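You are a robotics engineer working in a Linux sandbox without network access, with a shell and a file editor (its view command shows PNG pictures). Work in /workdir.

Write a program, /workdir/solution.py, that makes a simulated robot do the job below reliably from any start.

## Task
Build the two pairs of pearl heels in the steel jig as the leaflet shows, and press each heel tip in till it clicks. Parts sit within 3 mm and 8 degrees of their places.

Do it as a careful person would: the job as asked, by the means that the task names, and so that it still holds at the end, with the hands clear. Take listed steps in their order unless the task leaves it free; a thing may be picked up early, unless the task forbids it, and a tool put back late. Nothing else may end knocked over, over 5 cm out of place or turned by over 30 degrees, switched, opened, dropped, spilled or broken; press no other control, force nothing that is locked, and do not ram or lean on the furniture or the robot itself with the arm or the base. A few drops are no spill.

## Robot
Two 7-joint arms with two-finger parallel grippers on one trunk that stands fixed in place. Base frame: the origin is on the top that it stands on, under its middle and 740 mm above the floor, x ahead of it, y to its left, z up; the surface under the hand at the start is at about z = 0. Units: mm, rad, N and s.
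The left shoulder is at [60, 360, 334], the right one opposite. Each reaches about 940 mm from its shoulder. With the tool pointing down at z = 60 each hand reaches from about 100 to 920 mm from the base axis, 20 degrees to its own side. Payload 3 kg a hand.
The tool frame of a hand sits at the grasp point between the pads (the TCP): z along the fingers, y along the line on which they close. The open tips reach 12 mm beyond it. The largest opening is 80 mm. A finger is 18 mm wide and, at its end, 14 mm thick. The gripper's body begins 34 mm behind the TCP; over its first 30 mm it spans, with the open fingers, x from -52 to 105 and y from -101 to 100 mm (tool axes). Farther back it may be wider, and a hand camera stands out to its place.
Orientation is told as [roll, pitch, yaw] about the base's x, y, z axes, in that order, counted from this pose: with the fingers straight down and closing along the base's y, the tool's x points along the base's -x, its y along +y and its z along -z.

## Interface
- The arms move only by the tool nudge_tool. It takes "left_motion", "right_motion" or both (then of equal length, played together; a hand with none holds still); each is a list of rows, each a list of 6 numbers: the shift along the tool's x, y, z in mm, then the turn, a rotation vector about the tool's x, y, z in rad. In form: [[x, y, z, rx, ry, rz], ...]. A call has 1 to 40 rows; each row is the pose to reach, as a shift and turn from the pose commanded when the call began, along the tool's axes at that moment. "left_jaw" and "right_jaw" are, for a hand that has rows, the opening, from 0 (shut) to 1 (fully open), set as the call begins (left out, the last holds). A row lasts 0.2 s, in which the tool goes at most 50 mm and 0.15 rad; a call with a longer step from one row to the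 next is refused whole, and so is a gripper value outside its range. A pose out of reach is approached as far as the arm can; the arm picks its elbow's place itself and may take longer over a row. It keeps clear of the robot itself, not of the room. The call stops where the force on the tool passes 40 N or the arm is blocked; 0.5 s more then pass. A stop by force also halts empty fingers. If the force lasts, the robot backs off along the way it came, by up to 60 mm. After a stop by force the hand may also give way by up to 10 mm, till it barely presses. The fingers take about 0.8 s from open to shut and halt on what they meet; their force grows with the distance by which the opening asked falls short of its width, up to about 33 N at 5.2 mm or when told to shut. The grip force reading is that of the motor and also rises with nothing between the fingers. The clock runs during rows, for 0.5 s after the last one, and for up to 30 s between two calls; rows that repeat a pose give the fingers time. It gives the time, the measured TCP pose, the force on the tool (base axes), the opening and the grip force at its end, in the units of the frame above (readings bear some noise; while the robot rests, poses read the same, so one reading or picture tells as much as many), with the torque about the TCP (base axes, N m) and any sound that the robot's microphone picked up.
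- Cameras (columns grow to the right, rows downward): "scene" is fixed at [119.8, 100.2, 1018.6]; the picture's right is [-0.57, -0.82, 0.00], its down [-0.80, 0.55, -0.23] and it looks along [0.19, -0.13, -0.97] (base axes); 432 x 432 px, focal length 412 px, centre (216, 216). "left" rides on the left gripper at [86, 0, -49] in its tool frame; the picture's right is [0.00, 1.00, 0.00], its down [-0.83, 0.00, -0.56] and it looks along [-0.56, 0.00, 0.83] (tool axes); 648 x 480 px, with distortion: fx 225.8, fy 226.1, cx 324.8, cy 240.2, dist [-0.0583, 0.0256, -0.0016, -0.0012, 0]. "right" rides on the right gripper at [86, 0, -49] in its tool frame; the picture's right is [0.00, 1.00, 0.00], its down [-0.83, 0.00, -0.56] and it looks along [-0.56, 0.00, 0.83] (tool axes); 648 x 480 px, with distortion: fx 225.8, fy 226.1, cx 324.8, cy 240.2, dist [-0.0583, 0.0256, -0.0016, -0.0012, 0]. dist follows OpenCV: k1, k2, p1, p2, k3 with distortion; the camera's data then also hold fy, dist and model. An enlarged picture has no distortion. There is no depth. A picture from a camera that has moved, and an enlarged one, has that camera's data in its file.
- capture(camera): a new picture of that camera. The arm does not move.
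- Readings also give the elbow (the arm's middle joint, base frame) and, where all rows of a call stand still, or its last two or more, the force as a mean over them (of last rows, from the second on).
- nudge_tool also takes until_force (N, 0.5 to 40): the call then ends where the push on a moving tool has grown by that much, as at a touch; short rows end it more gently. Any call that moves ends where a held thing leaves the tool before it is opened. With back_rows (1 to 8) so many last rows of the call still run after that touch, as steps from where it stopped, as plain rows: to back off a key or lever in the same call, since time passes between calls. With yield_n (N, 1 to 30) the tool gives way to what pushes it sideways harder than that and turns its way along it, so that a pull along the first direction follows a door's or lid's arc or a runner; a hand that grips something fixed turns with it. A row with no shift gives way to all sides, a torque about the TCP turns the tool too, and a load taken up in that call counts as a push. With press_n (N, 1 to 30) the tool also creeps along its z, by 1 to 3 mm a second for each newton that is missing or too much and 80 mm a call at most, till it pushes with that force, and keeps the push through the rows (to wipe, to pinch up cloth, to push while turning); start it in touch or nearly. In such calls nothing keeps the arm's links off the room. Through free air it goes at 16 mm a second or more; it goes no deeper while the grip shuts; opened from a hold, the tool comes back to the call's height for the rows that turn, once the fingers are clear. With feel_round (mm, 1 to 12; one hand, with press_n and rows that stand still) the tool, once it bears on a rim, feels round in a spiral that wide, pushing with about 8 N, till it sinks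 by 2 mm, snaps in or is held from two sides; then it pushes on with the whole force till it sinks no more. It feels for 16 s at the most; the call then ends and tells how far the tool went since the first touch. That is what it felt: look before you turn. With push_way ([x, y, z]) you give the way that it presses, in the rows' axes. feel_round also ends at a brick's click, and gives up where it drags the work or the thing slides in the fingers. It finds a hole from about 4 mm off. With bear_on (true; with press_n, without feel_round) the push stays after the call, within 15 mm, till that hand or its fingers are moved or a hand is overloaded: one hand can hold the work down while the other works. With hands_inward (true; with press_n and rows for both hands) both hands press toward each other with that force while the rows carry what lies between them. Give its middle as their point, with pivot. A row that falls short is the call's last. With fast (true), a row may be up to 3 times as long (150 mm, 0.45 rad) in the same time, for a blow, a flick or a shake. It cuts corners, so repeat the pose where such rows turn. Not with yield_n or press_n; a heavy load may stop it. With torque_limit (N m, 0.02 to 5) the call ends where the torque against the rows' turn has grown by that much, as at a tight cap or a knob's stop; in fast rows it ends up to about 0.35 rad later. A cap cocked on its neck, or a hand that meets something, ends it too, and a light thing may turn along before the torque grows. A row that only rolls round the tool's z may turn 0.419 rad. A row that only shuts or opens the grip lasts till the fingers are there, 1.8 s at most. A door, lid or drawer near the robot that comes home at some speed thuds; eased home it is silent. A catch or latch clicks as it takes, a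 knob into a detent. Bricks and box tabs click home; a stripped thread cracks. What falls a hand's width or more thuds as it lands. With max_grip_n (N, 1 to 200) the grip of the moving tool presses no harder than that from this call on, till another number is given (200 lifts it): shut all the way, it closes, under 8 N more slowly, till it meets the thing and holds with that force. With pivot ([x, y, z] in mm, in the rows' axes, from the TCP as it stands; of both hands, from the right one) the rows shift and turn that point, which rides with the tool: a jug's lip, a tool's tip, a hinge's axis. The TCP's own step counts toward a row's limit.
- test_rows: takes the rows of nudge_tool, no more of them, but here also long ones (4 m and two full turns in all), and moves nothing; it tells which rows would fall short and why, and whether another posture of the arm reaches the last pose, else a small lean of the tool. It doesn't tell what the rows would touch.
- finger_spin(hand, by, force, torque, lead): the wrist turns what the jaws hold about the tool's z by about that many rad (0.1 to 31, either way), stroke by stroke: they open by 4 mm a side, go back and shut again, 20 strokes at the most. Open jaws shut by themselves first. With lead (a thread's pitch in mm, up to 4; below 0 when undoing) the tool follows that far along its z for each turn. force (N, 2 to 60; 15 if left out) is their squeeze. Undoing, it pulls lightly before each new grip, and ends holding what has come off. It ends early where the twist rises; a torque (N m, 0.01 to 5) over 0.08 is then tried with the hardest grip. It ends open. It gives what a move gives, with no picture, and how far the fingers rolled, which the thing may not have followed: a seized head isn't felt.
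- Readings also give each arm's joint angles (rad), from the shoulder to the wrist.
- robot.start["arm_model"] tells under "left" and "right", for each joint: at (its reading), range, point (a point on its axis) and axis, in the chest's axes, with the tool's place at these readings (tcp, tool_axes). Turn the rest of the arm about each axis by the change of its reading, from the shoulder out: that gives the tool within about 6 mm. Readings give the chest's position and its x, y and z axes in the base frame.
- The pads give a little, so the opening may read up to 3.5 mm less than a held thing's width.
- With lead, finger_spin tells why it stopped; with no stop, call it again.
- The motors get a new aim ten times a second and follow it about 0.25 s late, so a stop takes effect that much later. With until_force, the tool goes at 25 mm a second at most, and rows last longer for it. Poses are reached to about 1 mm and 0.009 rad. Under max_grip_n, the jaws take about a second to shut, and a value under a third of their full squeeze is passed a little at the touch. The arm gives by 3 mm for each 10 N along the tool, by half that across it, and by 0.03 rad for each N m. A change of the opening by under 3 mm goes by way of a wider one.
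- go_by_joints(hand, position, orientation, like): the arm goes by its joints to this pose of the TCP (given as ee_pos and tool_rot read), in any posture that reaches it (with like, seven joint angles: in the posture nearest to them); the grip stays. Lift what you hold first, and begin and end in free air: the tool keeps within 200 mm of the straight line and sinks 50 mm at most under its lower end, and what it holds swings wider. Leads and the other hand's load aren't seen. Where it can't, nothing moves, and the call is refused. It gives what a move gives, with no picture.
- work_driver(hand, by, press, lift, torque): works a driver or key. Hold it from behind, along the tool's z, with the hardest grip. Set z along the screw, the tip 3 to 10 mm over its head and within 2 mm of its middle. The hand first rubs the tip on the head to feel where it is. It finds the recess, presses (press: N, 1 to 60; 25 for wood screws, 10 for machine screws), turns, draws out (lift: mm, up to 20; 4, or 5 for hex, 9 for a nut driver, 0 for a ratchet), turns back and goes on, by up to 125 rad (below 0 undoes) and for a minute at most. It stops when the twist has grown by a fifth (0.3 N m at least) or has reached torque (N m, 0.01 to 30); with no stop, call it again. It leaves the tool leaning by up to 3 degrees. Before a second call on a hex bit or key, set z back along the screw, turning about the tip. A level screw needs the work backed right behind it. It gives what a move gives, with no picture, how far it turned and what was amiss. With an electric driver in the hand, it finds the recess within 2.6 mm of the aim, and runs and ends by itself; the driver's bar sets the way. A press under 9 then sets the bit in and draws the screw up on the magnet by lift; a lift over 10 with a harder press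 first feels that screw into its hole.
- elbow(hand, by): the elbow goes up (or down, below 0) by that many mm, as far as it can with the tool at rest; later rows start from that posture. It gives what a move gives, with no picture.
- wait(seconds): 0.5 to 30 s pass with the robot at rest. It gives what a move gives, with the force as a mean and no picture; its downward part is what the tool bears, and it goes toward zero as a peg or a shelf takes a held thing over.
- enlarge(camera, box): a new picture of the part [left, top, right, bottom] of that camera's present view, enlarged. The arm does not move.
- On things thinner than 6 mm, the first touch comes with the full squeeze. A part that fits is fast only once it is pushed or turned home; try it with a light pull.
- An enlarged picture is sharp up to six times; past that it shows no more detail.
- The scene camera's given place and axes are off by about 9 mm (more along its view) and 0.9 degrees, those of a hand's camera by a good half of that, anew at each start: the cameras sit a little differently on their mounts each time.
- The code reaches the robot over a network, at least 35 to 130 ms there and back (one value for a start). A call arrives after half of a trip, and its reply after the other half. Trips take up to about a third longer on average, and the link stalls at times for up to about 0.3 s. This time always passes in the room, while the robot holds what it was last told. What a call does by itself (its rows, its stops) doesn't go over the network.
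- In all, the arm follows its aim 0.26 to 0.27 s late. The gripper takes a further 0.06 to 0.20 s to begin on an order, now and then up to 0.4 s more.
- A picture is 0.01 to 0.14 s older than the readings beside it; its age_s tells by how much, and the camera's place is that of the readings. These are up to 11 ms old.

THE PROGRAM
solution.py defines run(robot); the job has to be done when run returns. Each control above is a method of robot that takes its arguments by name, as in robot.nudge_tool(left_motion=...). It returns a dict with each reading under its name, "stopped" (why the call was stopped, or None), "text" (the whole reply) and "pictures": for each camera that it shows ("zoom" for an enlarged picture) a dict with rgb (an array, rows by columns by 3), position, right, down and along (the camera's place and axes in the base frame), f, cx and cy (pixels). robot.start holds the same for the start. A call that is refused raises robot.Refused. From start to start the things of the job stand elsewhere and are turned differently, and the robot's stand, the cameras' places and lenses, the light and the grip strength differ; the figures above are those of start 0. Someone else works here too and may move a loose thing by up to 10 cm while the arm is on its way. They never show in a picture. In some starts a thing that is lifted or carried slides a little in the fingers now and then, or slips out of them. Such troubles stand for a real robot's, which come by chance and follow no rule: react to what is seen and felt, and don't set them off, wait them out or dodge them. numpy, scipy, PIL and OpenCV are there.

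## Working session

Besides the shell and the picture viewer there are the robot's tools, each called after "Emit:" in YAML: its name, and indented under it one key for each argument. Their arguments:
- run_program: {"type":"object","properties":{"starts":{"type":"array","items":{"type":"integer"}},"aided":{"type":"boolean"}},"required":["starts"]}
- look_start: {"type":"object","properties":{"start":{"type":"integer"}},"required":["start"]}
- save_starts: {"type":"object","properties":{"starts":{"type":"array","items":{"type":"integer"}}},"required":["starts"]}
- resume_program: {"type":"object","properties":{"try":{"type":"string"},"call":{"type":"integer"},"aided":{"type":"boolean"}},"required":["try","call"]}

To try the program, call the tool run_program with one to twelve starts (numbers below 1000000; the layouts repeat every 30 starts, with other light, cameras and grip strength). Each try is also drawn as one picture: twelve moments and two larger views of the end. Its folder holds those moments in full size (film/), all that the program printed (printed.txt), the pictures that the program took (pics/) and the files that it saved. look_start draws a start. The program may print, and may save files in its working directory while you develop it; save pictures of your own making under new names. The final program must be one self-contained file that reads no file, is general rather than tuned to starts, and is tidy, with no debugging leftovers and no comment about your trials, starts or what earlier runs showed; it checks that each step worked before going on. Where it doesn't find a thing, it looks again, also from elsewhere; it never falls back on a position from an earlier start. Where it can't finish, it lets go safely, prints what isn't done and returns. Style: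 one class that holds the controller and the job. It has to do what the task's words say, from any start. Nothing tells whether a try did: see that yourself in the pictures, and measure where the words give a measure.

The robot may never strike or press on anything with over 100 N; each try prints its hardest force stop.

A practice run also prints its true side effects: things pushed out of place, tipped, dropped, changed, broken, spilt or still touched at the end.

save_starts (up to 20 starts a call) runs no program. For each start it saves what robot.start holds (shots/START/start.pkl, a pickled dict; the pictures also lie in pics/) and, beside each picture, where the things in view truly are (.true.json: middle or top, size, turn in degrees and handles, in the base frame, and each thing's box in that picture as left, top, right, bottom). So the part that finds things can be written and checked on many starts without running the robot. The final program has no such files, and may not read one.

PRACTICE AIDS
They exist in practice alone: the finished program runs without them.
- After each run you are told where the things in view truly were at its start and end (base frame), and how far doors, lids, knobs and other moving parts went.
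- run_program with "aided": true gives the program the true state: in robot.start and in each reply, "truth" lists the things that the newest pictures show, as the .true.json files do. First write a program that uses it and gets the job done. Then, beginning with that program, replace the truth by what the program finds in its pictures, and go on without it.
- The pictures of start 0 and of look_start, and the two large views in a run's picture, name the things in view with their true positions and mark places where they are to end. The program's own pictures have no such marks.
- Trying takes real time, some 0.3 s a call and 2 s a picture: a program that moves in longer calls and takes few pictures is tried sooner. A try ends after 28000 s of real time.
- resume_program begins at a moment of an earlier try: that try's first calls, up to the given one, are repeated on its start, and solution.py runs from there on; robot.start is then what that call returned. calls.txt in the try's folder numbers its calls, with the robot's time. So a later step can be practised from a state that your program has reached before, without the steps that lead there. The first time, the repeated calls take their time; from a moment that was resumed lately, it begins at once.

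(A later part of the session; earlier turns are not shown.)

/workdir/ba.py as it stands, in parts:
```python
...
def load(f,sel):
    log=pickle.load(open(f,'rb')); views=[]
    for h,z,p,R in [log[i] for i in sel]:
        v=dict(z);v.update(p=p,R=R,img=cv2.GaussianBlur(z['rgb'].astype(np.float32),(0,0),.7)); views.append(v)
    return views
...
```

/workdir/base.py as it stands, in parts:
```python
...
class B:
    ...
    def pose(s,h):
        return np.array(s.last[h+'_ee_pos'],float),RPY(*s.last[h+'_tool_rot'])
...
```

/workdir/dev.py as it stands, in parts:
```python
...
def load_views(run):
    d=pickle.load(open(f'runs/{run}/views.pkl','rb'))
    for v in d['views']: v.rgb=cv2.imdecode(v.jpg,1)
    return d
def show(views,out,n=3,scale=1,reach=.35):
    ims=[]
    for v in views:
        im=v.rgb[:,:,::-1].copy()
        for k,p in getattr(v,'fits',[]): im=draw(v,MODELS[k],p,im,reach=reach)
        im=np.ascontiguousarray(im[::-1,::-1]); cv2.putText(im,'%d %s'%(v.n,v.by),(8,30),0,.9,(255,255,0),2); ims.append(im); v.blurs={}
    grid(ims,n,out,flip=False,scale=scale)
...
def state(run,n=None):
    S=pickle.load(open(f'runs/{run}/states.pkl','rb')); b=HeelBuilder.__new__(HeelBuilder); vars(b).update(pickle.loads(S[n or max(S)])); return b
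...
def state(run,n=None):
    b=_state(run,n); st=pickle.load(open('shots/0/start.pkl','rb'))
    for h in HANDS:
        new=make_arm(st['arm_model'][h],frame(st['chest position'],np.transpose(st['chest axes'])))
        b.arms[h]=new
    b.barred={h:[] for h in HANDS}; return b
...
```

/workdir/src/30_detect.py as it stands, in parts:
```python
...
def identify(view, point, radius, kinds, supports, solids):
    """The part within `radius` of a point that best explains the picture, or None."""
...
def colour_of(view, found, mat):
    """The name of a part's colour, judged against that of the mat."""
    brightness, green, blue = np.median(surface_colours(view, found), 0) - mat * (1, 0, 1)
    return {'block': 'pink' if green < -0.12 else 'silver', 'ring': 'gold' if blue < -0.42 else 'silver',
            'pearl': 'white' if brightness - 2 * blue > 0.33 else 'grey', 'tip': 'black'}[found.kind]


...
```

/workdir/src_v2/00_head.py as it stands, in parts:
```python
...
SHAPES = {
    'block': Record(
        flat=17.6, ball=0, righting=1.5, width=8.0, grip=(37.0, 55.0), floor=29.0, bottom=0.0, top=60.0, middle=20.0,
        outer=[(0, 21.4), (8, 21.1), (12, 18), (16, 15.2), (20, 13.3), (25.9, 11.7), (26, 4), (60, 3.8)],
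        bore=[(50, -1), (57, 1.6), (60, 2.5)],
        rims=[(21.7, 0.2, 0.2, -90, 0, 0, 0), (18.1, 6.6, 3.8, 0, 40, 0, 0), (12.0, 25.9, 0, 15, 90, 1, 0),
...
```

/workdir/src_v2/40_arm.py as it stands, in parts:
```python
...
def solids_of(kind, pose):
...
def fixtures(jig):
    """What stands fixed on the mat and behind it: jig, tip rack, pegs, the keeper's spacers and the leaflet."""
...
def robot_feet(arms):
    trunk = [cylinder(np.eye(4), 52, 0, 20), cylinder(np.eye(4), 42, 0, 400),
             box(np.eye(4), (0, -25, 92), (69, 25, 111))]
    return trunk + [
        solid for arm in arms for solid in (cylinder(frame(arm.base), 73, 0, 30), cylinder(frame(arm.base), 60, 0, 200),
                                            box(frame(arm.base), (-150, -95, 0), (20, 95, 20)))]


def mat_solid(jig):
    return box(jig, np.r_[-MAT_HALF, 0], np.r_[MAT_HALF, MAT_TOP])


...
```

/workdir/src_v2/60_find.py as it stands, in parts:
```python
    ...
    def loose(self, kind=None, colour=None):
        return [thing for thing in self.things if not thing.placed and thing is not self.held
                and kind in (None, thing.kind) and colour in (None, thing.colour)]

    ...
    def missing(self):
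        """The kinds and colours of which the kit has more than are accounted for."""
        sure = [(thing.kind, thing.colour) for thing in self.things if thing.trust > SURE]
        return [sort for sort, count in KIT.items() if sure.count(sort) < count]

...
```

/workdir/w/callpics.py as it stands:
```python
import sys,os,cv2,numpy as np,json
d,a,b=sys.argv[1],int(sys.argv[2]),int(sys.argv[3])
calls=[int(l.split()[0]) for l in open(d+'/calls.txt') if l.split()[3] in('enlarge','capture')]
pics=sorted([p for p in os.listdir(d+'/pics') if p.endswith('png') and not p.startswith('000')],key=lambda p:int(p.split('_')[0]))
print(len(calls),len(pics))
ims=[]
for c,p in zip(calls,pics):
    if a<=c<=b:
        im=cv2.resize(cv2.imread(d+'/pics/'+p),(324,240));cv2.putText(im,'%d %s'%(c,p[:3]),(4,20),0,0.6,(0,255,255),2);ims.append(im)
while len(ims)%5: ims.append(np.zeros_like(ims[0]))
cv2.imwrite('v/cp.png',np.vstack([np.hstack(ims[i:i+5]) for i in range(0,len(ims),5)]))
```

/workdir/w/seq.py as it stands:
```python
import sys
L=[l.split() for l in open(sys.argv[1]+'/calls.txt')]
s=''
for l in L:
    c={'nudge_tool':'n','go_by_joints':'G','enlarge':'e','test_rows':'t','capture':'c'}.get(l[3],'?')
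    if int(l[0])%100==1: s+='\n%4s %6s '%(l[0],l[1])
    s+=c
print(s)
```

```bash
cd /workdir; for s in 26 23; do echo == $s; grep -nE "leant|blocked|REFUSED|SETBACK" runs/035_start$s/log.txt | cut -c1-200; grep -vE "^ |^=|^[0-9]|SETB" runs/035_start$s/log.txt | head -20; done; grep -n "no way to take" -B14 -A22 runs/035_start23/log.txt | cut -c1-170; python w/seq.py runs/035_start23
```

```text
== 26
226:SETBACK the gold ring has moved
465:712 go_by_joints REFUSED it found no way there; nothing moved {'hand': 'right', 'position': [350.801, -366.829, 148.3], 'orientation': [0.0, -0.0, -2.617], 'like': [0.891, -0.784, -1.213, 2.976, -
keeper blue [ 467.36 -395.68   25.9 ] [ 0. -0.  1.] 1.00
ring gold [ 273.1  -626.66   12.84] [0. 0. 1.] 0.72
ring silver [ 281.38 -726.14   12.86] [ 0. -0.  1.] 0.67
pearl white [ 198.76 -751.34   21.92] [-0.  0.  1.] 0.77
tip black [ 145.67 -578.3    17.34] [-0.  0.  1.] 0.79
block silver [ 458.12 -736.34    9.02] [-0. -0.  1.] 0.71
block pink [ 348.1  -736.13    8.56] [-0.   -0.01  1.  ] 0.68
tip black [ 314.04 -556.97   26.41] [-0. -0.  1.] 0.75
pearl grey [ 187.49 -561.63   22.07] [ 0. -0.  1.] 0.53
tip black [ 250.52 -513.31   26.38] [-0.  0.  1.] 0.71
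pearl white [ 104.06 -186.93   12.98] [-0. -0.  1.] 0.57
block pink [ 479.61 -123.73    9.09] [0. 0. 1.] 0.73
block silver [ 298.24 -111.43    9.19] [-0.  0.  1.] 0.66
pearl grey [401.92 -55.7   22.01] [0. 0. 1.] 0.63
ring silver [288.98 -35.53  16.97] [ 0.37 -0.07  0.92] 0.73
ring gold [409.07  10.47  16.48] [-0.02 -0.13  0.99] 0.74
tip black [ 189.35 -106.22   26.37] [-0. -0.  1.] 0.71
== 23
117:280 go_by_joints REFUSED it found no way there; nothing moved {'hand': 'left', 'position': [135.52, 196.779, 135.049], 'orientation': [0.591, 0.182, -0.747], 'like': [2.566, -1.244, -1.416, 2.966,
253:476 go_by_joints REFUSED it found no way there; nothing moved {'hand': 'left', 'position': [340.148, 416.619, 132.271], 'orientation': [-0.0, 0.0, 2.674], 'like': [0.792, -0.848, -1.346, 2.976, -1
256:SETBACK the left hand does not get there that way
366:SETBACK there is no way to take the white pearl
keeper blue [465.57   3.59  25.63] [ 0. -0.  1.] 1.00
ring silver [ 445.09 -191.78   12.77] [ 0. -0.  1.] 0.75
ring gold [ 479.08 -268.95   12.9 ] [ 0. -0.  1.] 0.78
tip black [193.34 157.32  26.37] [-0. -0.  1.] 0.70
ring gold [340.15 416.62  12.77] [-0.  0.  1.] 0.76
pearl white [127.56 -13.78  12.96] [-0.  0.  1.] 0.66
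pearl grey [257.82 392.49  21.91] [0. 0. 1.] 0.67
tip black [151.06 172.07  17.34] [-0. -0.  1.] 0.83
block pink [ 280.72 -351.94    9.34] [ 0. -0.  1.] 0.74
block silver [ 183.81 -256.25    9.24] [ 0. -0.  1.] 0.74
pearl grey [ 357.13 -357.46   20.5 ] [ 0.01 -0.02  1.  ] 0.63
tip black [ 306.26 -260.95   24.39] [ 0.01 -0.01  1.  ] 0.63
pearl white [ 182.51 -128.03   21.95] [0. 0. 1.] 0.81
block pink [172.75 272.41   5.41] [-0.31  0.01  0.95] 0.62
tip black [167.7   64.94  17.35] [ 0. -0.  1.] 0.76
ring silver [197.77 -22.2   12.86] [-0. -0.  1.] 0.74
block silver [397.6  265.1    8.93] [0. 0. 1.] 0.65
352-  625 nu r t 695 [349.7, 87.3, 101.0] [0.004, -0.388, 1.054] F [-0.8, 0.3, 0.4] w 27.9 31.5 {'until_force': 8}  
353-  626 nu r t 696 [349.6, 87.2, 97.8] [0.004, -0.388, 1.054] F [0.3, -0.7, -1.4] w 27.9 31.5 {'until_force': 8}  
354-  627 nu r t 698 [349.2, 87.6, 90.4] [0.004, -0.388, 1.054] F [0.5, 0.4, 0.2] w 27.9 30.9 {'until_force': 4.0}  
355-  628 nu r t 700 [349.2, 87.8, 69.6] [0.003, -0.389, 1.054] F [0.2, 0.8, 2.6] w 27.9 30.7 {'until_force': 7}  
356-  629 nu r t 702 [349.3, 88.1, 68.6] [0.003, -0.389, 1.054] F [-0.2, 0.6, 0.4] w 39.1 0.1 {'right_jaw': 0.49}  
357-  630 nu r t 703 [349.7, 87.8, 114.3] [0.003, -0.389, 1.054] F [-0.2, -0.2, 0.7] w 39.1 0.1   
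358-  632 nu r t 704 [349.1, 87.6, 150.7] [0.004, -0.389, 1.052] F [0.5, 0.5, 0.1] w 39.1 0.1   
359-  633 nu r t 706 [349.1, 87.7, 150.7] [0.004, -0.389, 1.054] F [-0.3, -0.7, 0.3] w 79.9 0.0 {'right_jaw': 1.0}  
360-== CHECKPOINT 633 done cpu 107
361-== CHECKPOINT 633 fetch white pearl cpu 107
362-  634 go r t 711 [357.9, 469.4, 114.3] [-0.077, 0.599, -2.148] F [0.0, -0.9, 0.5] w 79.9 0.1   
363-  640 go r t 715 [326.0, 465.4, 191.3] [-0.11, 0.537, -1.922] F [-0.2, 0.0, 0.1] w 79.9 0.0   
364-  641 go r t 716 [263.9, 460.7, 114.8] [-0.215, 0.588, -1.717] F [-0.3, -0.5, 0.0] w 79.9 0.0   
365-== CHECKPOINT 646 fetch white pearl cpu 114
366:SETBACK there is no way to take the white pearl
367-  647 nu r t 722 [270.2, 460.1, 149.8] [-0.217, 0.587, -1.719] F [0.0, 0.0, -0.3] w 79.9 0.0   
368-  648 go r t 724 [303.3, 389.8, 271.1] [-0.157, 0.438, -1.665] F [0.3, -0.3, -0.2] w 79.9 0.0   
369-  654 go r t 735 [252.2, 300.3, 264.1] [-0.035, 0.553, -0.553] F [0.5, 0.7, 0.3] w 79.9 0.0   
370-  657 go r t 742 [376.9, 290.0, 277.2] [0.01, 0.4, -2.087] F [0.2, 0.3, -0.3] w 79.9 0.0   
371-  660 go r t 749 [211.2, 146.5, 276.4] [0.012, 0.396, 0.531] F [-0.6, 0.0, 0.1] w 79.9 0.1   
372-  663 go r t 751 [435.0, 168.3, 276.8] [0.011, 0.396, 1.051] F [0.2, 0.1, 0.3] w 79.9 0.1   
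373-  666 go r t 755 [189.8, -56.2, 276.4] [0.014, 0.396, 1.049] F [-1.0, 0.4, -0.2] w 79.9 0.1   
374-== CHECKPOINT 671 fetch white pearl cpu 124
375-  672 go r t 761 [229.7, -360.0, 559.3] [-0.004, 0.006, 0.005] F [-0.7, 0.4, -0.4] w 79.9 0.0   
376-  673 go l t 763 [388.2, 105.0, 400.9] [-0.003, 0.005, -0.591] F [0.2, -0.7, -0.2] w 80.4 0.0   
377-  674 go l t 765 [183.1, -128.1, 132.0] [0.004, 0.005, -1.19] F [1.0, -0.1, -0.9] w 80.4 0.1   
378-  681 nu l t 768 [183.1, -128.0, 131.9] [0.002, 0.003, -1.089] F [0.2, -0.3, 0.6] w 80.4 0.2   
379-  683 nu l t 771 [183.2, -128.1, 66.6] [0.002, 0.004, -1.091] F [-0.6, -0.6, 0.6] w 44.1 0.0 {'until_force': 10, 'left_jaw': 0.55}  
380-  685 nu l t 773 [183.4, -127.5, 44.2] [0.002, 0.004, -1.091] F [0.2, -0.3, -0.2] w 44.1 0.1 {'until_force': 8}  
381-  686 nu l t 774 [182.1, -127.6, 35.3] [0.002, 0.004, -1.091] F [0.0, 0.8, -0.4] w 44.1 0.1 {'until_force': 8}  
382-  687 nu l t 775 [183.2, -127.6, 29.3] [0.002, 0.004, -1.091] F [-0.6, 0.6, -0.1] w 44.1 0.1 {'until_force': 8}  
383-  688 nu l t 777 [182.5, -127.9, 21.9] [0.002, 0.004, -1.091] F [-0.5, 0.0, 0.1] w 44.1 0.1 {'until_force': 5}  
384-  689 nu l t 778 [182.5, -127.8, 21.6] [0.002, 0.004, -1.091] F [0.0, -0.4, 0.0] w 28.3 30.4 {'left_jaw': 0.0}  
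385-  690 nu l t 780 [183.2, -126.9, 132.3] [0.002, 0.005, -1.089] F [-0.5, -0.1, -0.2] w 28.3 30.8   
386-  691 go l t 782 [351.2, 33.4, 123.0] [0.002, 0.009, -0.566] F [-1.0, -0.3, -0.3] w 28.3 31.2   
387-  695 nu l t 783 [351.0, 33.4, 122.5] [0.004, 0.005, -0.545] F [-0.2, 0.7, -0.2] w 28.3 30.8   
388-  697 nu l t 784 [350.7, 33.9, 107.4] [0.004, 0.003, -0.545] F [0.2, -0.1, -0.3] w 28.3 31.5 {'until_force': 8}  

   1    1.9 nnGGeGeGeGeGeGeGGGGeGeGeGeGeGeGeGeeeeGeeeeeGeeeGeeeeeeeeGeeeeeeeGeeeeGeeeGeeeeeeGeeeeeeGeGeGeGeGeGeG
 101  108.6 eeeGeeeeeeGGGGeeeeeGeeGeeGeeeGeeeeeGeeeGeeeGeeeeeGeeeeeeGeGeGeGeGeGeGeGeGeGeGeeeGeGeGeeeeeeGGeeeeeee
 201  208.7 GeeeeeeeeeGeeGeeeeeeeeGeeeeeeGeeeGGGGteeetntnennnnnnGtetntneennnnnnnennGteeeeeGtneGtnennnnnnGtetntne
 301  315.8 ennnnnnnennGteetntnennnnnnGtetntneennnnnnnnennGGteeetntnennnnnnGGtetntneennnnnnnnnennGeeeGnennnnnnnn
 401  440.7 neGtnennnnnntntetntnennnnnnnnennGGteeeeeeetntnennnnnnGGtetntneennnnnnnnenntntnGGGGteeeetntnennnnnnGt
 501  558.2 etntneennnnnnnnennGteeeetntnennnnnnGtetntneennnnnnnnnennGteeetntnennnnnnGtetntneennnnnnnnennGeGGteee
 601  669.7 eGtnennnnnnGGteGtneennnnnnnnennGeeeeeGGeeeeenGeeeeeGeeGeeGeeGeeGeeeeeGGGteeeetntnennnnnnGtetntneennn
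 701  788.4 nnnnnennGteeeeeetntnennnnnnGtetntneennnnnnnennGteetntnennnnnnGtetntneennnnnnnnennGteetntnennnnnnGtet
 801  887.9 ntneennnnnnnnennGnnnnnnnnGteeeeeetntnennnnnnGtetntneennnnnnnnennGnnnnnnnnGGGteeeetntnennnnnnGtetntne
 901  994.8 ennnnnnnnnnnennGnnnnnnnntnteetntnennnnnnGGtetntneennnnnnnnennGnnnnnnnnG
```

```bash
cd /workdir; python w/callpics.py runs/035_start23 592 670; cat dev.py; cat py; grep -n "def identify" -A62 src/30_detect.py
```

```text
344 344
import glob,pickle
exec(''.join(open(f).read() for f in sorted(glob.glob('/workdir/src/*.py'))))
M0=turn([-0.4688,-0.4677,1.5205])
def oldview(z,p,R,off=(-4.32,.49,6.34),rv=(-.0025,.0015,.0042)):
    tool=frame(p,R)
    return Record(rgb=z['rgb'],f=z['f'],centre=np.array([z['cx'],z['cy']])-.5,pose=tool@frame(np.array([86,0,-49.])+off,M0@turn(rv)),tool=None,screens=[],blurs={})
def draw(view,model,pose,im=None,S=1,reach=.3):
    if im is None: im=cv2.resize(view.rgb[:,:,::-1],None,fx=S,fy=S,interpolation=cv2.INTER_CUBIC)
    m=measure(view,model,pose[None],reach)
    for (u,v),o,c in zip((project(view,m.points)+.5)*S-.5,m.offset,m.clarity):
        cv2.circle(im,(int(round(u*16)),int(round(v*16))),22,(0,255,0) if c>.4 and abs(o)<.5*reach else (0,0,255),-1,cv2.LINE_AA,4)
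    return im
def grid(ims,n,out,flip=True,scale=1):
    H=max(i.shape[0] for i in ims);W=max(i.shape[1] for i in ims)
    ims=[cv2.copyMakeBorder(np.ascontiguousarray(i[::-1,::-1] if flip else i),0,H-i.shape[0],0,W-i.shape[1],0) for i in ims]
    while len(ims)%n: ims.append(np.zeros_like(ims[0]))
    im=np.vstack([np.hstack(ims[i:i+n]) for i in range(0,len(ims),n)])
    cv2.imwrite(out,im if scale==1 else cv2.resize(im,None,fx=scale,fy=scale,interpolation=cv2.INTER_AREA))
def load_survey(run):
    d=pickle.load(open(run+'/log.pkl','rb')); S=[v for k,h,v,t in d['log'] if k=='survey']; T={}
    for k,h,v,t in d['log']:
        if t:
            for cam in (t.values() if isinstance(t,dict) else [t]):
                for x in (cam['things'] if isinstance(cam,dict) else cam): T[(x['name'],tuple(x['centre']))]=x
    return d['jig'],S,list(T.values())
def solid_lines(view,solids,im):
    for s in solids:
        m=outline_mask(view,[s],0).astype(np.uint8)
        cv2.drawContours(im,cv2.findContours(m,cv2.RETR_LIST,cv2.CHAIN_APPROX_NONE)[0],-1,(0,255,255),1)
    return im
ARMS=[Record(base=np.array([60.,y,0])) for y in (360,-360)]
KIND={'heel block':'block','crystal ring':'ring','pearl':'pearl','heel tip':'tip','keeper plate':'keeper','heel leaflet':'leaflet'}
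def kind_of(name): return [v for k,v in KIND.items() if k in name][:1] and [v for k,v in KIND.items() if k in name][0] or name
def load_views(run):
    d=pickle.load(open(f'runs/{run}/views.pkl','rb'))
    for v in d['views']: v.rgb=cv2.imdecode(v.jpg,1)
    return d
def show(views,out,n=3,scale=1,reach=.35):
    ims=[]
    for v in views:
        im=v.rgb[:,:,::-1].copy()
        for k,p in getattr(v,'fits',[]): im=draw(v,MODELS[k],p,im,reach=reach)
        im=np.ascontiguousarray(im[::-1,::-1]); cv2.putText(im,'%d %s'%(v.n,v.by),(8,30),0,.9,(255,255,0),2); ims.append(im); v.blurs={}
    grid(ims,n,out,flip=False,scale=scale)
def log(*a): print(*a)
def state(run,n=None):
    S=pickle.load(open(f'runs/{run}/states.pkl','rb')); b=HeelBuilder.__new__(HeelBuilder); vars(b).update(pickle.loads(S[n or max(S)])); return b
np.set_printoptions(precision=2,suppress=True,linewidth=200)
def checkpoint(*a): pass
_state=state
def state(run,n=None):
    b=_state(run,n); st=pickle.load(open('shots/0/start.pkl','rb'))
    for h in HANDS:
        new=make_arm(st['arm_model'][h],frame(st['chest position'],np.transpose(st['chest axes'])))
        b.arms[h]=new
    b.barred={h:[] for h in HANDS}; return b
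_state2=state
def state(run,n=None):
    b=_state2(run,n); b.columns=np.vstack([np.c_[arm.centre, arm.radius][arm.link == 0] for arm in b.arms.values()])
    for t in b.things: t.turn_known=True
    return b
#!/bin/bash
PYTHONPATH=$PYTHONPATH:/workdir exec python "$@"
193:def identify(view, point, radius, kinds, supports, solids):
194-    """The part within `radius` of a point that best explains the picture, or None."""
195-    places = places_round(point, radius, 1.5)
196-    found = [best_fit([view], kind, likely_poses(view, kind, UP[None], places, supports, 1.5, 4),
197-                      upright(kind, supports, 0.5)) for kind in kinds]
198-    found = [one for one in found if believable(view, one, solids)]
199-    best = max(found, key=lambda one: one.merit, default=None)
200-    if best is None or best.share < 0.62:
201-        for kind in kinds:
202-            starts = likely_poses(view, kind, tilted_axes(kind), places_round(point, radius, 2.5), supports, 2.5, 16)
203-            one = best_fit([view], kind, starts, resting(kind, supports, 3))
204-            found += [one] * int(believable(view, one, solids))
205-            one.merit /= 1.15
206-    return max(found, key=lambda one: one.merit, default=None)
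207-
208-
209-def shows_turn(view, kind, pose):
210-    """Whether a picture tells all that matters of a thing's turn about its axis: a block must show its flat side."""
211-    x, y, _ = (view.pose[:3, 3] - pose[:3, 3]) @ pose[:3, :3]
212-    return kind != 'block' or abs(np.arctan2(y, -x)) < 1.13
213-
214-
215-def hides_lean(eye, kind, poses):
216-    """Whether a tip is seen so nearly along its axis that its lean cannot be told."""
217-    return (kind == 'tip') & (angle_between(eye - poses[..., :3, 3], poses[..., :3, 2]) < 0.5)
218-
219-
220-def spun_to_flat(view, pose):
221-    """A block's pose, spun to where its flat side stands out against the green mat; None where it doesn't."""
222-    poses = pose @ spins(180)
223-    points, across, seen, _, length = MODELS['block'](seen_from(view, poses))
224-    seen &= points[..., 2] < 15
225-    points, across = carry(poses, points), across @ np.swapaxes(poses[:, :3, :3], 1, 2)
226-    seen[seen] = unhidden(view, points[seen])
227-    green = cv2.GaussianBlur(colour_features(view.rgb)[..., 1], (0, 0), 0.4 * pixel_scale(view, pose[:3, 3]))
228-    contrast = sample(green, project(view, points + across)) - sample(green, project(view, points - across))
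229-    level = np.percentile(contrast[seen], 30) if seen.any() else 0
230-    misses = (1 - np.clip(contrast / max(level, 0.05), 0, 1)) * seen @ length
231-    misses = np.mean([np.roll(misses, k) for k in range(-2, 3)], 0)
232-    best = misses.argmin()
233-    clear = level > 0.05 and np.roll(misses, -best)[15:-14].min() > misses[best] + 7
234-    return poses[best] if clear and shows_turn(view, 'block', poses[best]) else None
235-
236-
237-def settle_turn(view, kind, pose, earlier=None):
238-    """A fitted pose with its turn about the axis settled, if need be by an earlier pose; and whether that is known."""
239-    spun = spun_to_flat(view, pose) if kind == 'block' else pose
240-    if spun is not None:
241-        return spun, True
242-    if earlier is not None and not shows_turn(view, kind, earlier):
243-        return spun_toward(pose, earlier[:3, 1]), True
244-    return pose, shows_turn(view, kind, pose)
245-
246-
247-def refit(views, thing):
248-    """A part's pose from close pictures; it is taken to stand upright unless a lean fits clearly better."""
249-    free = best_fit(views, thing.kind, thing.pose, resting(thing.kind, thing.supports, 3), FINE)
250-    start = frame(free.pose[:3, 3], swing(free.pose[:3, 2], UP) @ free.pose[:3, :3])
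251-    standing = best_fit(views, thing.kind, start, upright(thing.kind, thing.supports, 1), FINE)
252-    on_its_pin = thing.kind == 'tip' and free.pose[2, 2] > 0.94
253-    pose = (standing if on_its_pin or 1.15 * standing.merit > free.merit else free).pose
254-    return settle_turn(views[-1], thing.kind, pose, thing.pose)[0]
255-
```

View /workdir/v/cp.png

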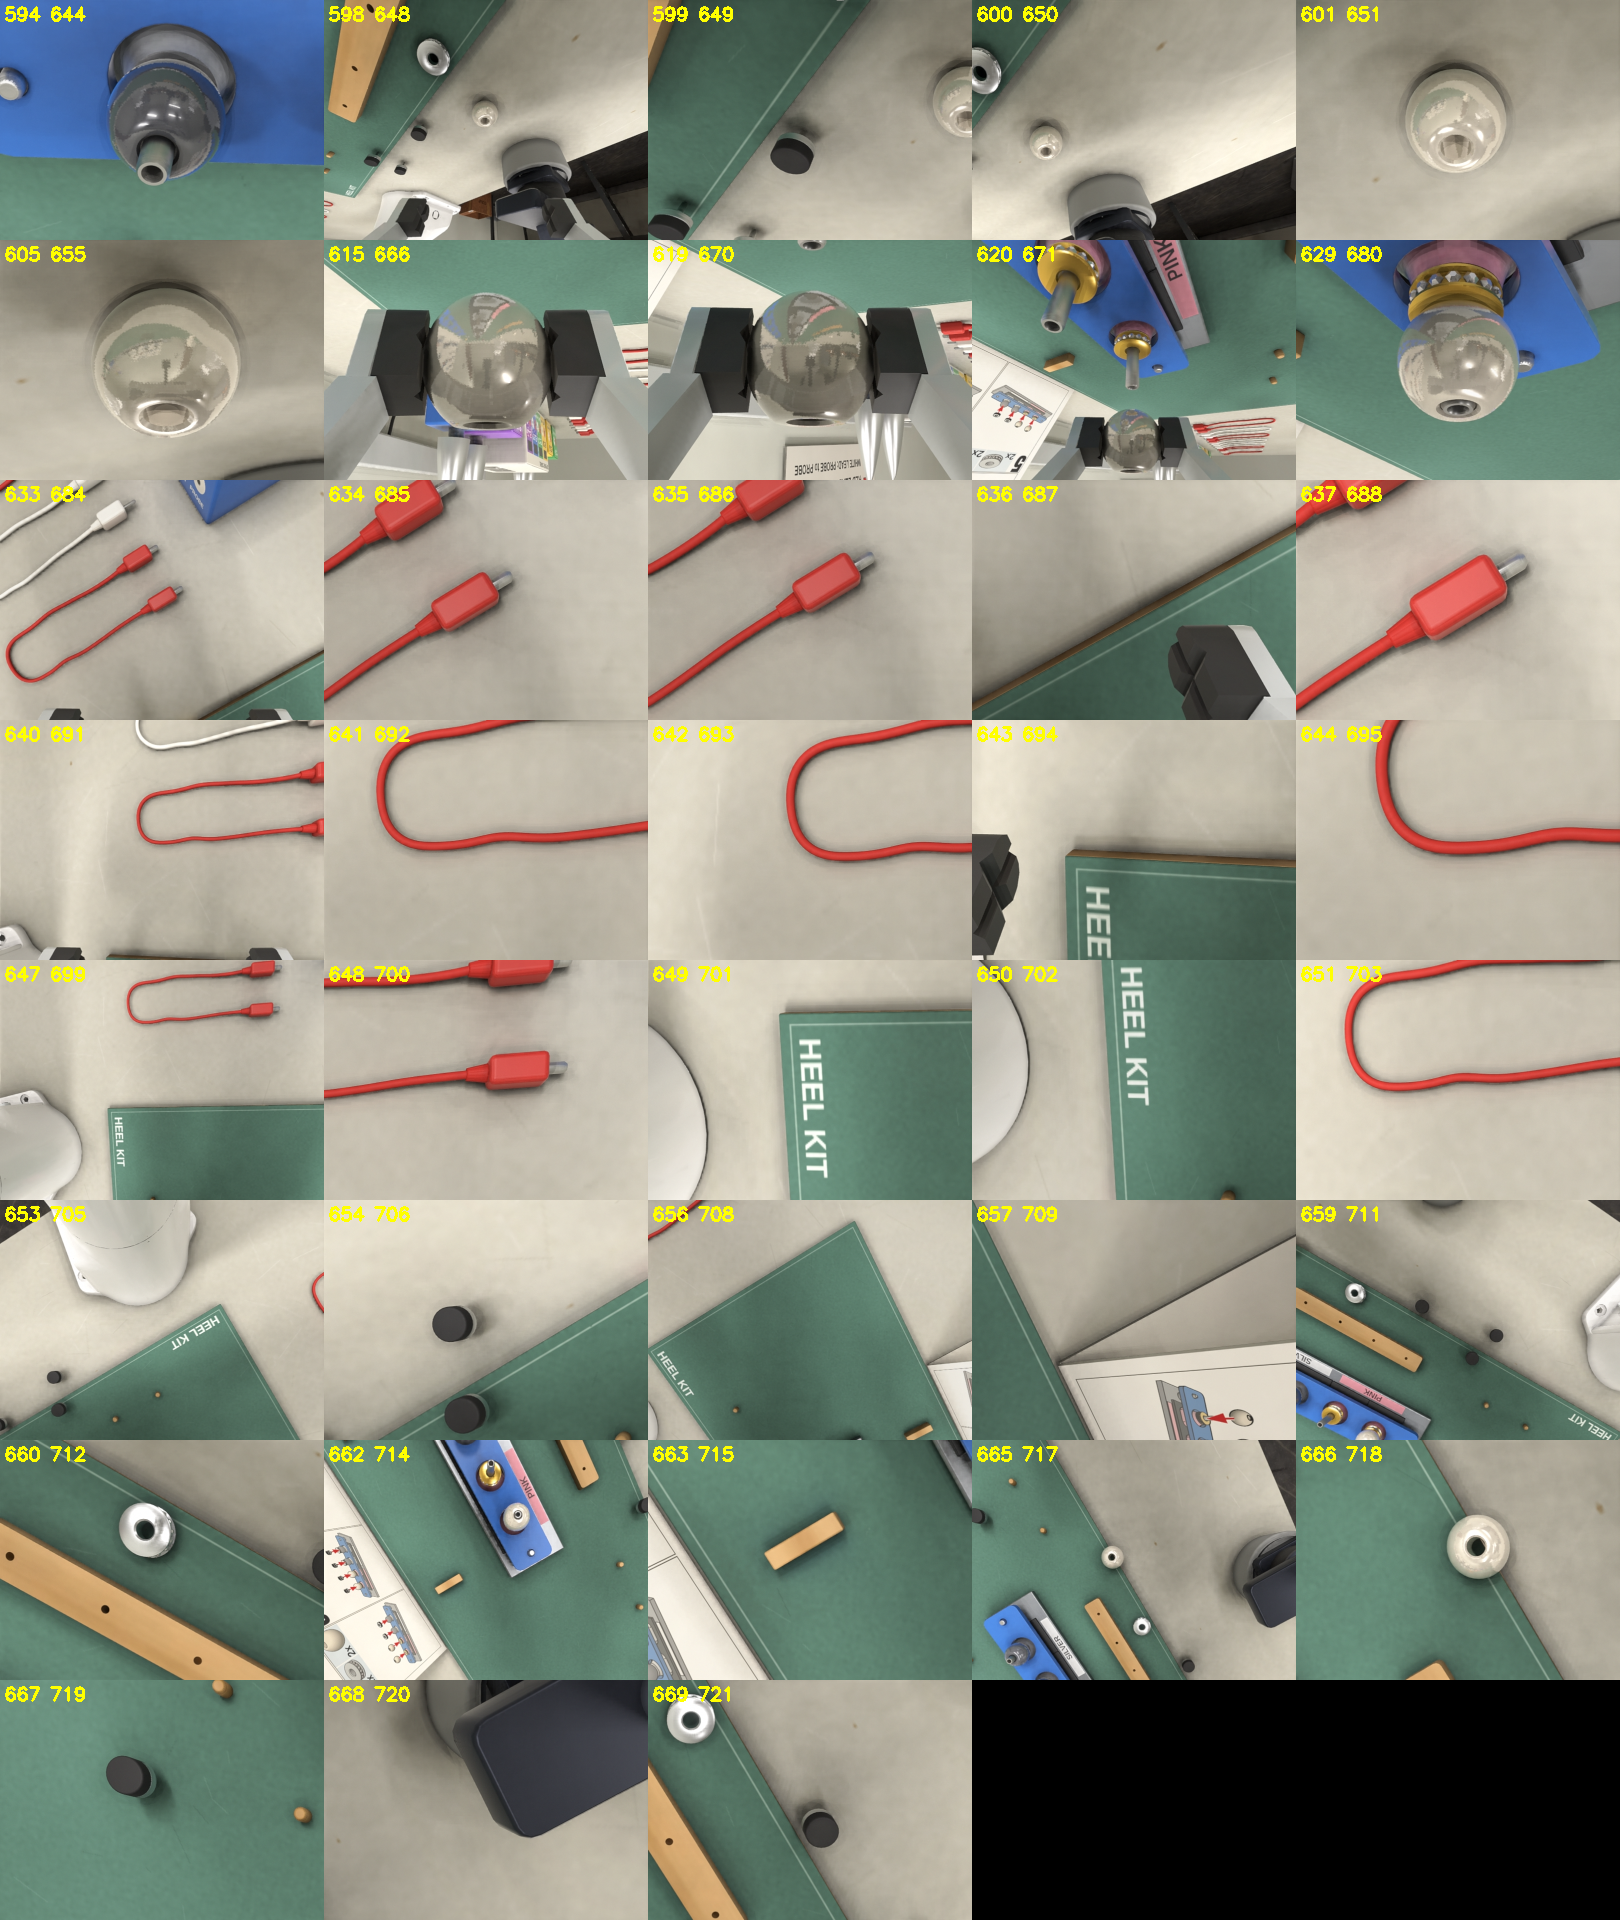

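```bash
cd /workdir; cat > w/q.py <<'E'
from dev import *
run='035_start23'
S=pickle.load(open(f'runs/{run}/states.pkl','rb'))
print(sorted(S))
for n in [min(S),593,633,646,671]:
    if n not in S: continue
    b=state(run,n); print('==',n,b.missing())
    for t in b.loose():
        if t.kind!='keeper': print('  ',t.kind,t.colour,t.pose[:3,3],t.pose[:3,2],'trust %.2f share %.2f range %.0f'%(t.trust,t.share,t.range))
E
./py w/q.py; grep -n "def believable" -A22 src/30_detect.py; grep -n "def best_fit" -A24 src/30_detect.py;  grep -n "def colour_of" -A24 src/30_detect.py; grep -n "def busy_spots" -A40 src/30_detect.py
```

```text
[233, 271, 312, 347, 386, 433, 475, 480, 520, 558, 596, 633, 646, 671, 710, 748, 783, 827, 875, 926, 972, 973]
== 233 []
   ring silver [ 445.09 -191.78   12.77] [ 0. -0.  1.] trust 0.75 share 0.72 range 350
   ring gold [ 479.08 -268.95   12.9 ] [ 0. -0.  1.] trust 0.78 share 0.78 range 381
   tip black [193.34 157.32  26.37] [-0. -0.  1.] trust 0.70 share 0.76 range 328
   ring gold [340.15 416.62  12.77] [-0.  0.  1.] trust 0.76 share 0.75 range 352
   pearl white [127.56 -13.78  12.96] [-0.  0.  1.] trust 0.66 share 0.69 range 359
   pearl grey [257.82 392.49  21.91] [0. 0. 1.] trust 0.67 share 0.67 range 349
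   tip black [151.06 172.07  17.34] [-0. -0.  1.] trust 0.83 share 0.81 range 368
   block pink [ 280.72 -351.94    9.34] [ 0. -0.  1.] trust 0.74 share 0.78 range 381
   block silver [ 183.81 -256.25    9.24] [ 0. -0.  1.] trust 0.74 share 0.75 range 304
   pearl grey [ 357.13 -357.46   20.5 ] [ 0.01 -0.02  1.  ] trust 0.63 share 0.60 range 334
   tip black [ 306.26 -260.95   24.39] [ 0.01 -0.01  1.  ] trust 0.63 share 0.57 range 471
   pearl white [ 182.51 -128.03   21.95] [0. 0. 1.] trust 0.81 share 0.82 range 345
   block pink [172.75 272.41   5.41] [-0.31  0.01  0.95] trust 0.62 share 0.70 range 338
   tip black [167.7   64.94  17.35] [ 0. -0.  1.] trust 0.76 share 0.79 range 345
   ring silver [197.77 -22.2   12.86] [-0. -0.  1.] trust 0.74 share 0.71 range 389
   block silver [397.6  265.1    8.93] [0. 0. 1.] trust 0.65 share 0.64 range 286
== 633 []
   tip black [193.34 157.32  26.37] [-0. -0.  1.] trust 0.70 share 0.76 range 328
   tip black [151.06 172.07  17.34] [-0. -0.  1.] trust 0.83 share 0.81 range 368
   ring silver [197.77 -22.2   12.86] [-0. -0.  1.] trust 0.74 share 0.71 range 389
   ring silver [ 444.62 -191.61   12.82] [-0. -0.  1.] trust 0.80 share 0.77 range 170
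   pearl white [392.31 543.95  12.1 ] [-0.01  0.59  0.81] trust 0.40 share 0.45 range 270
   pearl white [245.17 542.13  14.8 ] [0.03 0.6  0.8 ] trust 0.53 share 0.48 range 268
   tip black [ 304.62 -258.3    26.27] [-0. -0.  1.] trust 0.63 share 0.66 range 220
   tip black [168.49  65.7   17.22] [-0.  0.  1.] trust 0.67 share 0.66 range 196
== 646 [('pearl', 'white')]
   tip black [193.34 157.32  26.37] [-0. -0.  1.] trust 0.70 share 0.76 range 328
   tip black [151.06 172.07  17.34] [-0. -0.  1.] trust 0.83 share 0.81 range 368
   ring silver [197.77 -22.2   12.86] [-0. -0.  1.] trust 0.74 share 0.71 range 389
   ring silver [ 444.62 -191.61   12.82] [-0. -0.  1.] trust 0.80 share 0.77 range 170
   tip black [ 304.62 -258.3    26.27] [-0. -0.  1.] trust 0.63 share 0.66 range 220
   tip black [168.49  65.7   17.22] [-0.  0.  1.] trust 0.67 share 0.66 range 196
   pearl white [394.38 550.21  15.41] [ 0.   -0.98 -0.18] trust 0.37 share 0.46 range 188
   block silver [254.01 555.28  37.43] [-0.81  0.23 -0.54] trust 0.36 share 0.34 range 184
== 671 []
   tip black [193.34 157.32  26.37] [-0. -0.  1.] trust 0.70 share 0.76 range 328
   ring silver [ 444.62 -191.61   12.82] [-0. -0.  1.] trust 0.80 share 0.77 range 170
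   pearl white [394.81 550.38  14.9 ] [-0.    0.96  0.27] trust 0.35 share 0.44 range 357
   tip black [150.94 171.66  17.35] [-0. -0.  1.] trust 0.84 share 0.83 range 368
   ring silver [198.03 -22.78  12.87] [-0. -0.  1.] trust 0.76 share 0.74 range 366
   pearl white [ 183.23 -127.82   21.85] [-0.  0.  1.] trust 0.82 share 0.79 range 329
   tip black [ 305.63 -258.43   26.34] [ 0. -0.  1.] trust 0.78 share 0.78 range 384
   pearl grey [32.26 58.77 14.94] [ 0.87  0.5  -0.03] trust 0.37 share 0.32 range 396
   tip black [167.93  64.9   17.33] [0. 0. 1.] trust 0.82 share 0.79 range 375
183:def believable(view, found, solids):
184-    """Whether a fitted part shows enough of its contour, little green within it, and has room to be there."""
185-    colours, balls = surface_colours(view, found), balls_of(found.kind)
186-    found.trust = (found.share + support(view, found.kind, found.pose, 0.3)) / 2
187-    return (found.trust > 0.33 and len(colours) > 100 and found.merit > 2.8 * width_of(found.kind) * found.share ** 2
188-            and np.mean(colours[:, 1] > 0.155) < 0.25 + 2 * max(found.trust - SURE, 0)
189-            and straightness(view, found) < 0.8
190-            and room_gaps(solids, carry(found.pose[None], balls[:, :3]), balls[:, 3])[0] > -4.5)
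191-
192-
193-def identify(view, point, radius, kinds, supports, solids):
194-    """The part within `radius` of a point that best explains the picture, or None."""
195-    places = places_round(point, radius, 1.5)
196-    found = [best_fit([view], kind, likely_poses(view, kind, UP[None], places, supports, 1.5, 4),
197-                      upright(kind, supports, 0.5)) for kind in kinds]
198-    found = [one for one in found if believable(view, one, solids)]
199-    best = max(found, key=lambda one: one.merit, default=None)
200-    if best is None or best.share < 0.62:
201-        for kind in kinds:
202-            starts = likely_poses(view, kind, tilted_axes(kind), places_round(point, radius, 2.5), supports, 2.5, 16)
203-            one = best_fit([view], kind, starts, resting(kind, supports, 3))
204-            found += [one] * int(believable(view, one, solids))
205-            one.merit /= 1.15
104:def best_fit(views, kind, starts, prior, reaches=(2.5, 1.8, 1.2, 0.8, 0.6)):
105-    """The best of many start poses, drawn onto the pictures; the poorer ones are dropped on the way."""
106-    poses = np.array(starts).reshape(-1, 4, 4)
107-    for count, reach in enumerate(reaches):
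108-        if kind == 'block' and count == len(reaches) - 3:
109-            poses = (poses[:2, None] @ spins(36)).reshape(-1, 4, 4)
110-        poses, explained, share = fit(views, MODELS[kind], poses, [reach] * 2, prior)
111-        order = np.argsort(-explained * share)[:max(len(poses) // 2, 4)]
112-        poses, explained, share = poses[order], explained[order], share[order]
113-    return Record(kind=kind, pose=poses[0], share=share[0], merit=explained[0] * share[0] / len(views))
114-
115-
116-def refine(view, model, starts, prior, reaches=(3, 2) + FINE):
117-    """The best of a few nearly right poses, drawn onto a picture, and the share that it explains."""
118-    poses, explained, share = fit([view], model, starts, np.repeat(reaches, 2), prior)
119-    best = np.argmax(explained * share)
120-    return poses[best], share[best]
121-
122-
123-def tilted_axes(kind):
124-    """The directions that a resting part's axis may have."""
125-    bands = {'block': ((1200, 0.9, 1), (250, -0.5, 0.2)), 'ring': ((150, 0.6, 1),), 'pearl': ((300, 0, 1),),
126-             'tip': ((200, 0.95, 1), (400, -0.07, 0.07), (200, 0.07, 0.6), (200, -1, -0.97))}[kind]
127-    spheres = [(sphere_directions(count), low, high) for count, low, high in bands]
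128-    return np.vstack([axes[(axes[:, 2] > low) & (axes[:, 2] < high)] for axes, low, high in spheres])
262:def colour_of(view, found, mat):
263-    """The name of a part's colour, judged against that of the mat."""
264-    brightness, green, blue = np.median(surface_colours(view, found), 0) - mat * (1, 0, 1)
265-    return {'block': 'pink' if green < -0.12 else 'silver', 'ring': 'gold' if blue < -0.42 else 'silver',
266-            'pearl': 'white' if brightness - 2 * blue > 0.33 else 'grey', 'tip': 'black'}[found.kind]
267-
268-
269-def fit_keeper(view, starts, rough, reaches, doubt):
270-    """The lying keeper in a picture, or None. It is taken to be level unless a lean fits `doubt` times better."""
271-    flat = frame(rough[:3, 3], swing(rough[:3, 2], UP) @ rough[:3, :3])
272-    level, leaning = (best_fit([view], 'keeper', starts, held_near(near, 10, lean), reaches)
273-                      for near, lean in ((flat, 0.001), (rough, 0.1)))
274-    found = level if doubt * level.merit > leaning.merit else leaning
275-    return found if found.share > 0.3 else None
276-
277-
278-def locate_keeper(view, jig):
279-    """The keeper, fitted to the largest blue patch in front of the leaflet, or None."""
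280-    corner, pixel = jig[:2, 3] - (200, 400), 2.0
281-    image, valid = top_view(view, corner, (385, 800), pixel, 27)
282-    blue = (valid & (colour_features(image)[..., 2] > 0.35)).astype(np.uint8)
283-    blue = cv2.morphologyEx(blue, cv2.MORPH_OPEN, np.ones((2, 2)))
284-    _, labels, stats, _ = cv2.connectedComponentsWithStats(blue)
285-    areas = stats[1:, cv2.CC_STAT_AREA] * pixel ** 2
286-    if not len(areas) or areas.max() < 4000:
144:def busy_spots(view, jig, known):
145-    """Pixels round which the picture has edges that the mat, the table and the known solids don't account for."""
146-    rows, columns = view.rgb.shape[:2]
147-    grid = np.stack(np.meshgrid(np.arange(columns), np.arange(rows)), -1)
148-    ground = on_level(view, grid, MAT_TOP)
149-    scale = view.f / np.linalg.norm(ground[rows // 2, columns // 2] - view.pose[:3, 3])
150-    image, sigma = smoothed(view, 0.7 * scale)
151-    slopes = np.stack([cv2.Sobel(image, cv2.CV_32F, *order) for order in ((1, 0), (0, 1))], -1) * sigma / 4
152-    power = (slopes ** 2).mean(2).sum(-1)
153-    local = (ground - jig[:3, 3]) @ jig[:3, :3]
154-    outside = (abs(local[..., :2]) - MAT_HALF).max(-1)
155-    table = (on_level(view, grid, 0) - jig[:3, 3]) @ jig[:3, :3]
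156-    border = (outside > -8.5) & ((abs(table[..., :2]) - MAT_HALF).max(-1) < 6)
157-    bench = (local[..., 0] > -345) & (local[..., 0] < 300) & (abs(local[..., 1]) < 560)
158-    clear = unhidden(view, ground[::4, ::4].reshape(-1, 3)).reshape(ground[::4, ::4].shape[:2])
159-    clear = cv2.resize(cv2.erode(clear.astype(np.uint8), np.ones((5, 5))), (columns, rows)) > 0
160-    busy = power ** 2 / (power ** 2 + 3.0 ** 4) * (bench & clear & ~border & ~outline_mask(view, known, 2.5))
161-    busy = cv2.GaussianBlur(busy.astype(np.float32), (0, 0), 8 * scale)
162-    peaks = (busy > 0.09) & (busy == cv2.dilate(busy, np.ones((int(14 * scale) | 1,) * 2)))
163-    return grid[peaks][np.argsort(-busy[peaks])]
164-
165-
166-def surface_colours(view, found):
167-    """Colours all over a part's body, as colour_features() gives them."""
168-    z, r = np.transpose(SHAPES[found.kind].outer)
169-    body = z[r > 5]
170-    heights, around = np.meshgrid(np.linspace(body[0], min(body[-1], 20), 12) * 0.85, np.arange(24) * np.pi / 12)
171-    radii = 0.85 * np.minimum(np.interp(heights, z, r), SHAPES[found.kind].flat)
172-    points = carry(found.pose, np.stack([radii * np.cos(around), radii * np.sin(around), heights], -1).reshape(-1, 3))
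173-    return colour_features(sample(view.rgb, project(view, points[unhidden(view, points)]))).reshape(-1, 3)
174-
175-
176-def straightness(view, found):
177-    """How far the edges under a fitted contour all run one way: 0 for a circle, 1 for a line."""
178-    edges = measure(view, MODELS[found.kind], found.pose[None], 0.4)
179-    weights = edges.length * edges.clarity
180-    return np.linalg.norm(weights @ edge_weights(view, edges.points, edges.across)) / max(weights.sum(), 1e-6)
181-
182-
183-def believable(view, found, solids):
184-    """Whether a fitted part shows enough of its contour, little green within it, and has room to be there."""
```

```bash
cd /workdir; cat > w/q.py <<'E'
from dev import *
import sys
run='035_start23'
d=load_views(run); b=state(run,233); jig=d['jig']
fixed=fixtures(jig)+robot_feet(b.arms.values())+solids_of('keeper',b.loose('keeper')[0].pose)
blocks=np.array([(166,273),(281,-354),(182,-257),(396,265)])
out=[]
for v in d['views']:
    if v.n<233 and v.by=='examine' and np.linalg.norm(blocks-v.point[:2],axis=1).min()<50:
        f=identify(v,v.point,26,tuple(SHAPES),[mat_solid(jig)],fixed)
        print(v.n,v.point,None if f is None else (f.kind,f.pose[:3,3],f.pose[:3,2],round(f.trust,2),colour_of(v,f,b.mat['left'])),flush=True)
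        v.fits=[(f.kind,f.pose)] if f else []; out.append(v)
show(out,'v/a.png',n=5,scale=.5)
E
./py w/q.py
```

```text
35 [ 289.59 -358.3    15.  ] ('block', array([ 281.12, -351.15,    8.91]), array([ 0., -0.,  1.]), np.float64(0.74), 'pink')
36 [ 198.2  -251.71   15.  ] ('block', array([ 184.14, -255.67,    8.95]), array([-0.,  0.,  1.]), np.float64(0.72), 'silver')
55 [ 168.13 -231.82   15.  ] None
56 [ 168.13 -231.82   15.  ] ('pearl', array([ 184.99, -244.05,   23.87]), array([ 0.91,  0.41, -0.06]), np.float64(0.38), 'white')
59 [163.99 248.52  15.  ] ('block', array([172.34, 271.45,   6.01]), array([-0.31,  0.01,  0.95]), np.float64(0.66), 'pink')
67 [402.04 268.98  15.  ] ('block', array([397.71, 265.4 ,   9.09]), array([-0.,  0.,  1.]), np.float64(0.65), 'silver')
79 [168.95 298.62  15.  ] ('block', array([172.79, 272.57,   5.82]), array([-0.31, -0.  ,  0.95]), np.float64(0.69), 'pink')
116 [ 295.65 -356.86   15.  ] ('block', array([ 281.05, -351.15,    8.98]), array([ 0., -0.,  1.]), np.float64(0.7), 'pink')
117 [ 197.2  -249.82   15.  ] ('block', array([ 184.21, -255.5 ,    8.92]), array([-0., -0.,  1.]), np.float64(0.65), 'silver')
128 [ 167.41 -230.04   15.  ] ('block', array([ 181.8 , -250.71,    8.46]), array([ 0.08, -0.19,  0.98]), np.float64(0.34), 'silver')
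132 [163.53 249.04  15.  ] ('block', array([173.53, 272.33,   5.54]), array([-0.31,  0.01,  0.95]), np.float64(0.69), 'pink')
138 [402.08 274.75  15.  ] ('block', array([397.66, 265.88,   9.06]), array([-0.,  0.,  1.]), np.float64(0.65), 'silver')
149 [167.86 298.73  15.  ] ('block', array([173.44, 272.37,   5.6 ]), array([-0.32, -0.  ,  0.95]), np.float64(0.69), 'pink')
195 [ 268.58 -340.64   15.  ] ('block', array([ 280.74, -351.96,    9.32]), array([ 0., -0.,  1.]), np.float64(0.73), 'pink')
196 [ 162.3  -244.86   15.  ] ('block', array([ 183.82, -256.25,    9.23]), array([ 0., -0.,  1.]), np.float64(0.74), 'silver')
225 [154.56 263.94  15.  ] ('block', array([172.72, 272.37,   5.55]), array([-0.31,  0.01,  0.95]), np.float64(0.62), 'pink')
232 [411.7  264.75  15.  ] ('block', array([397.59, 265.09,   8.91]), array([0., 0., 1.]), np.float64(0.65), 'silver')
```

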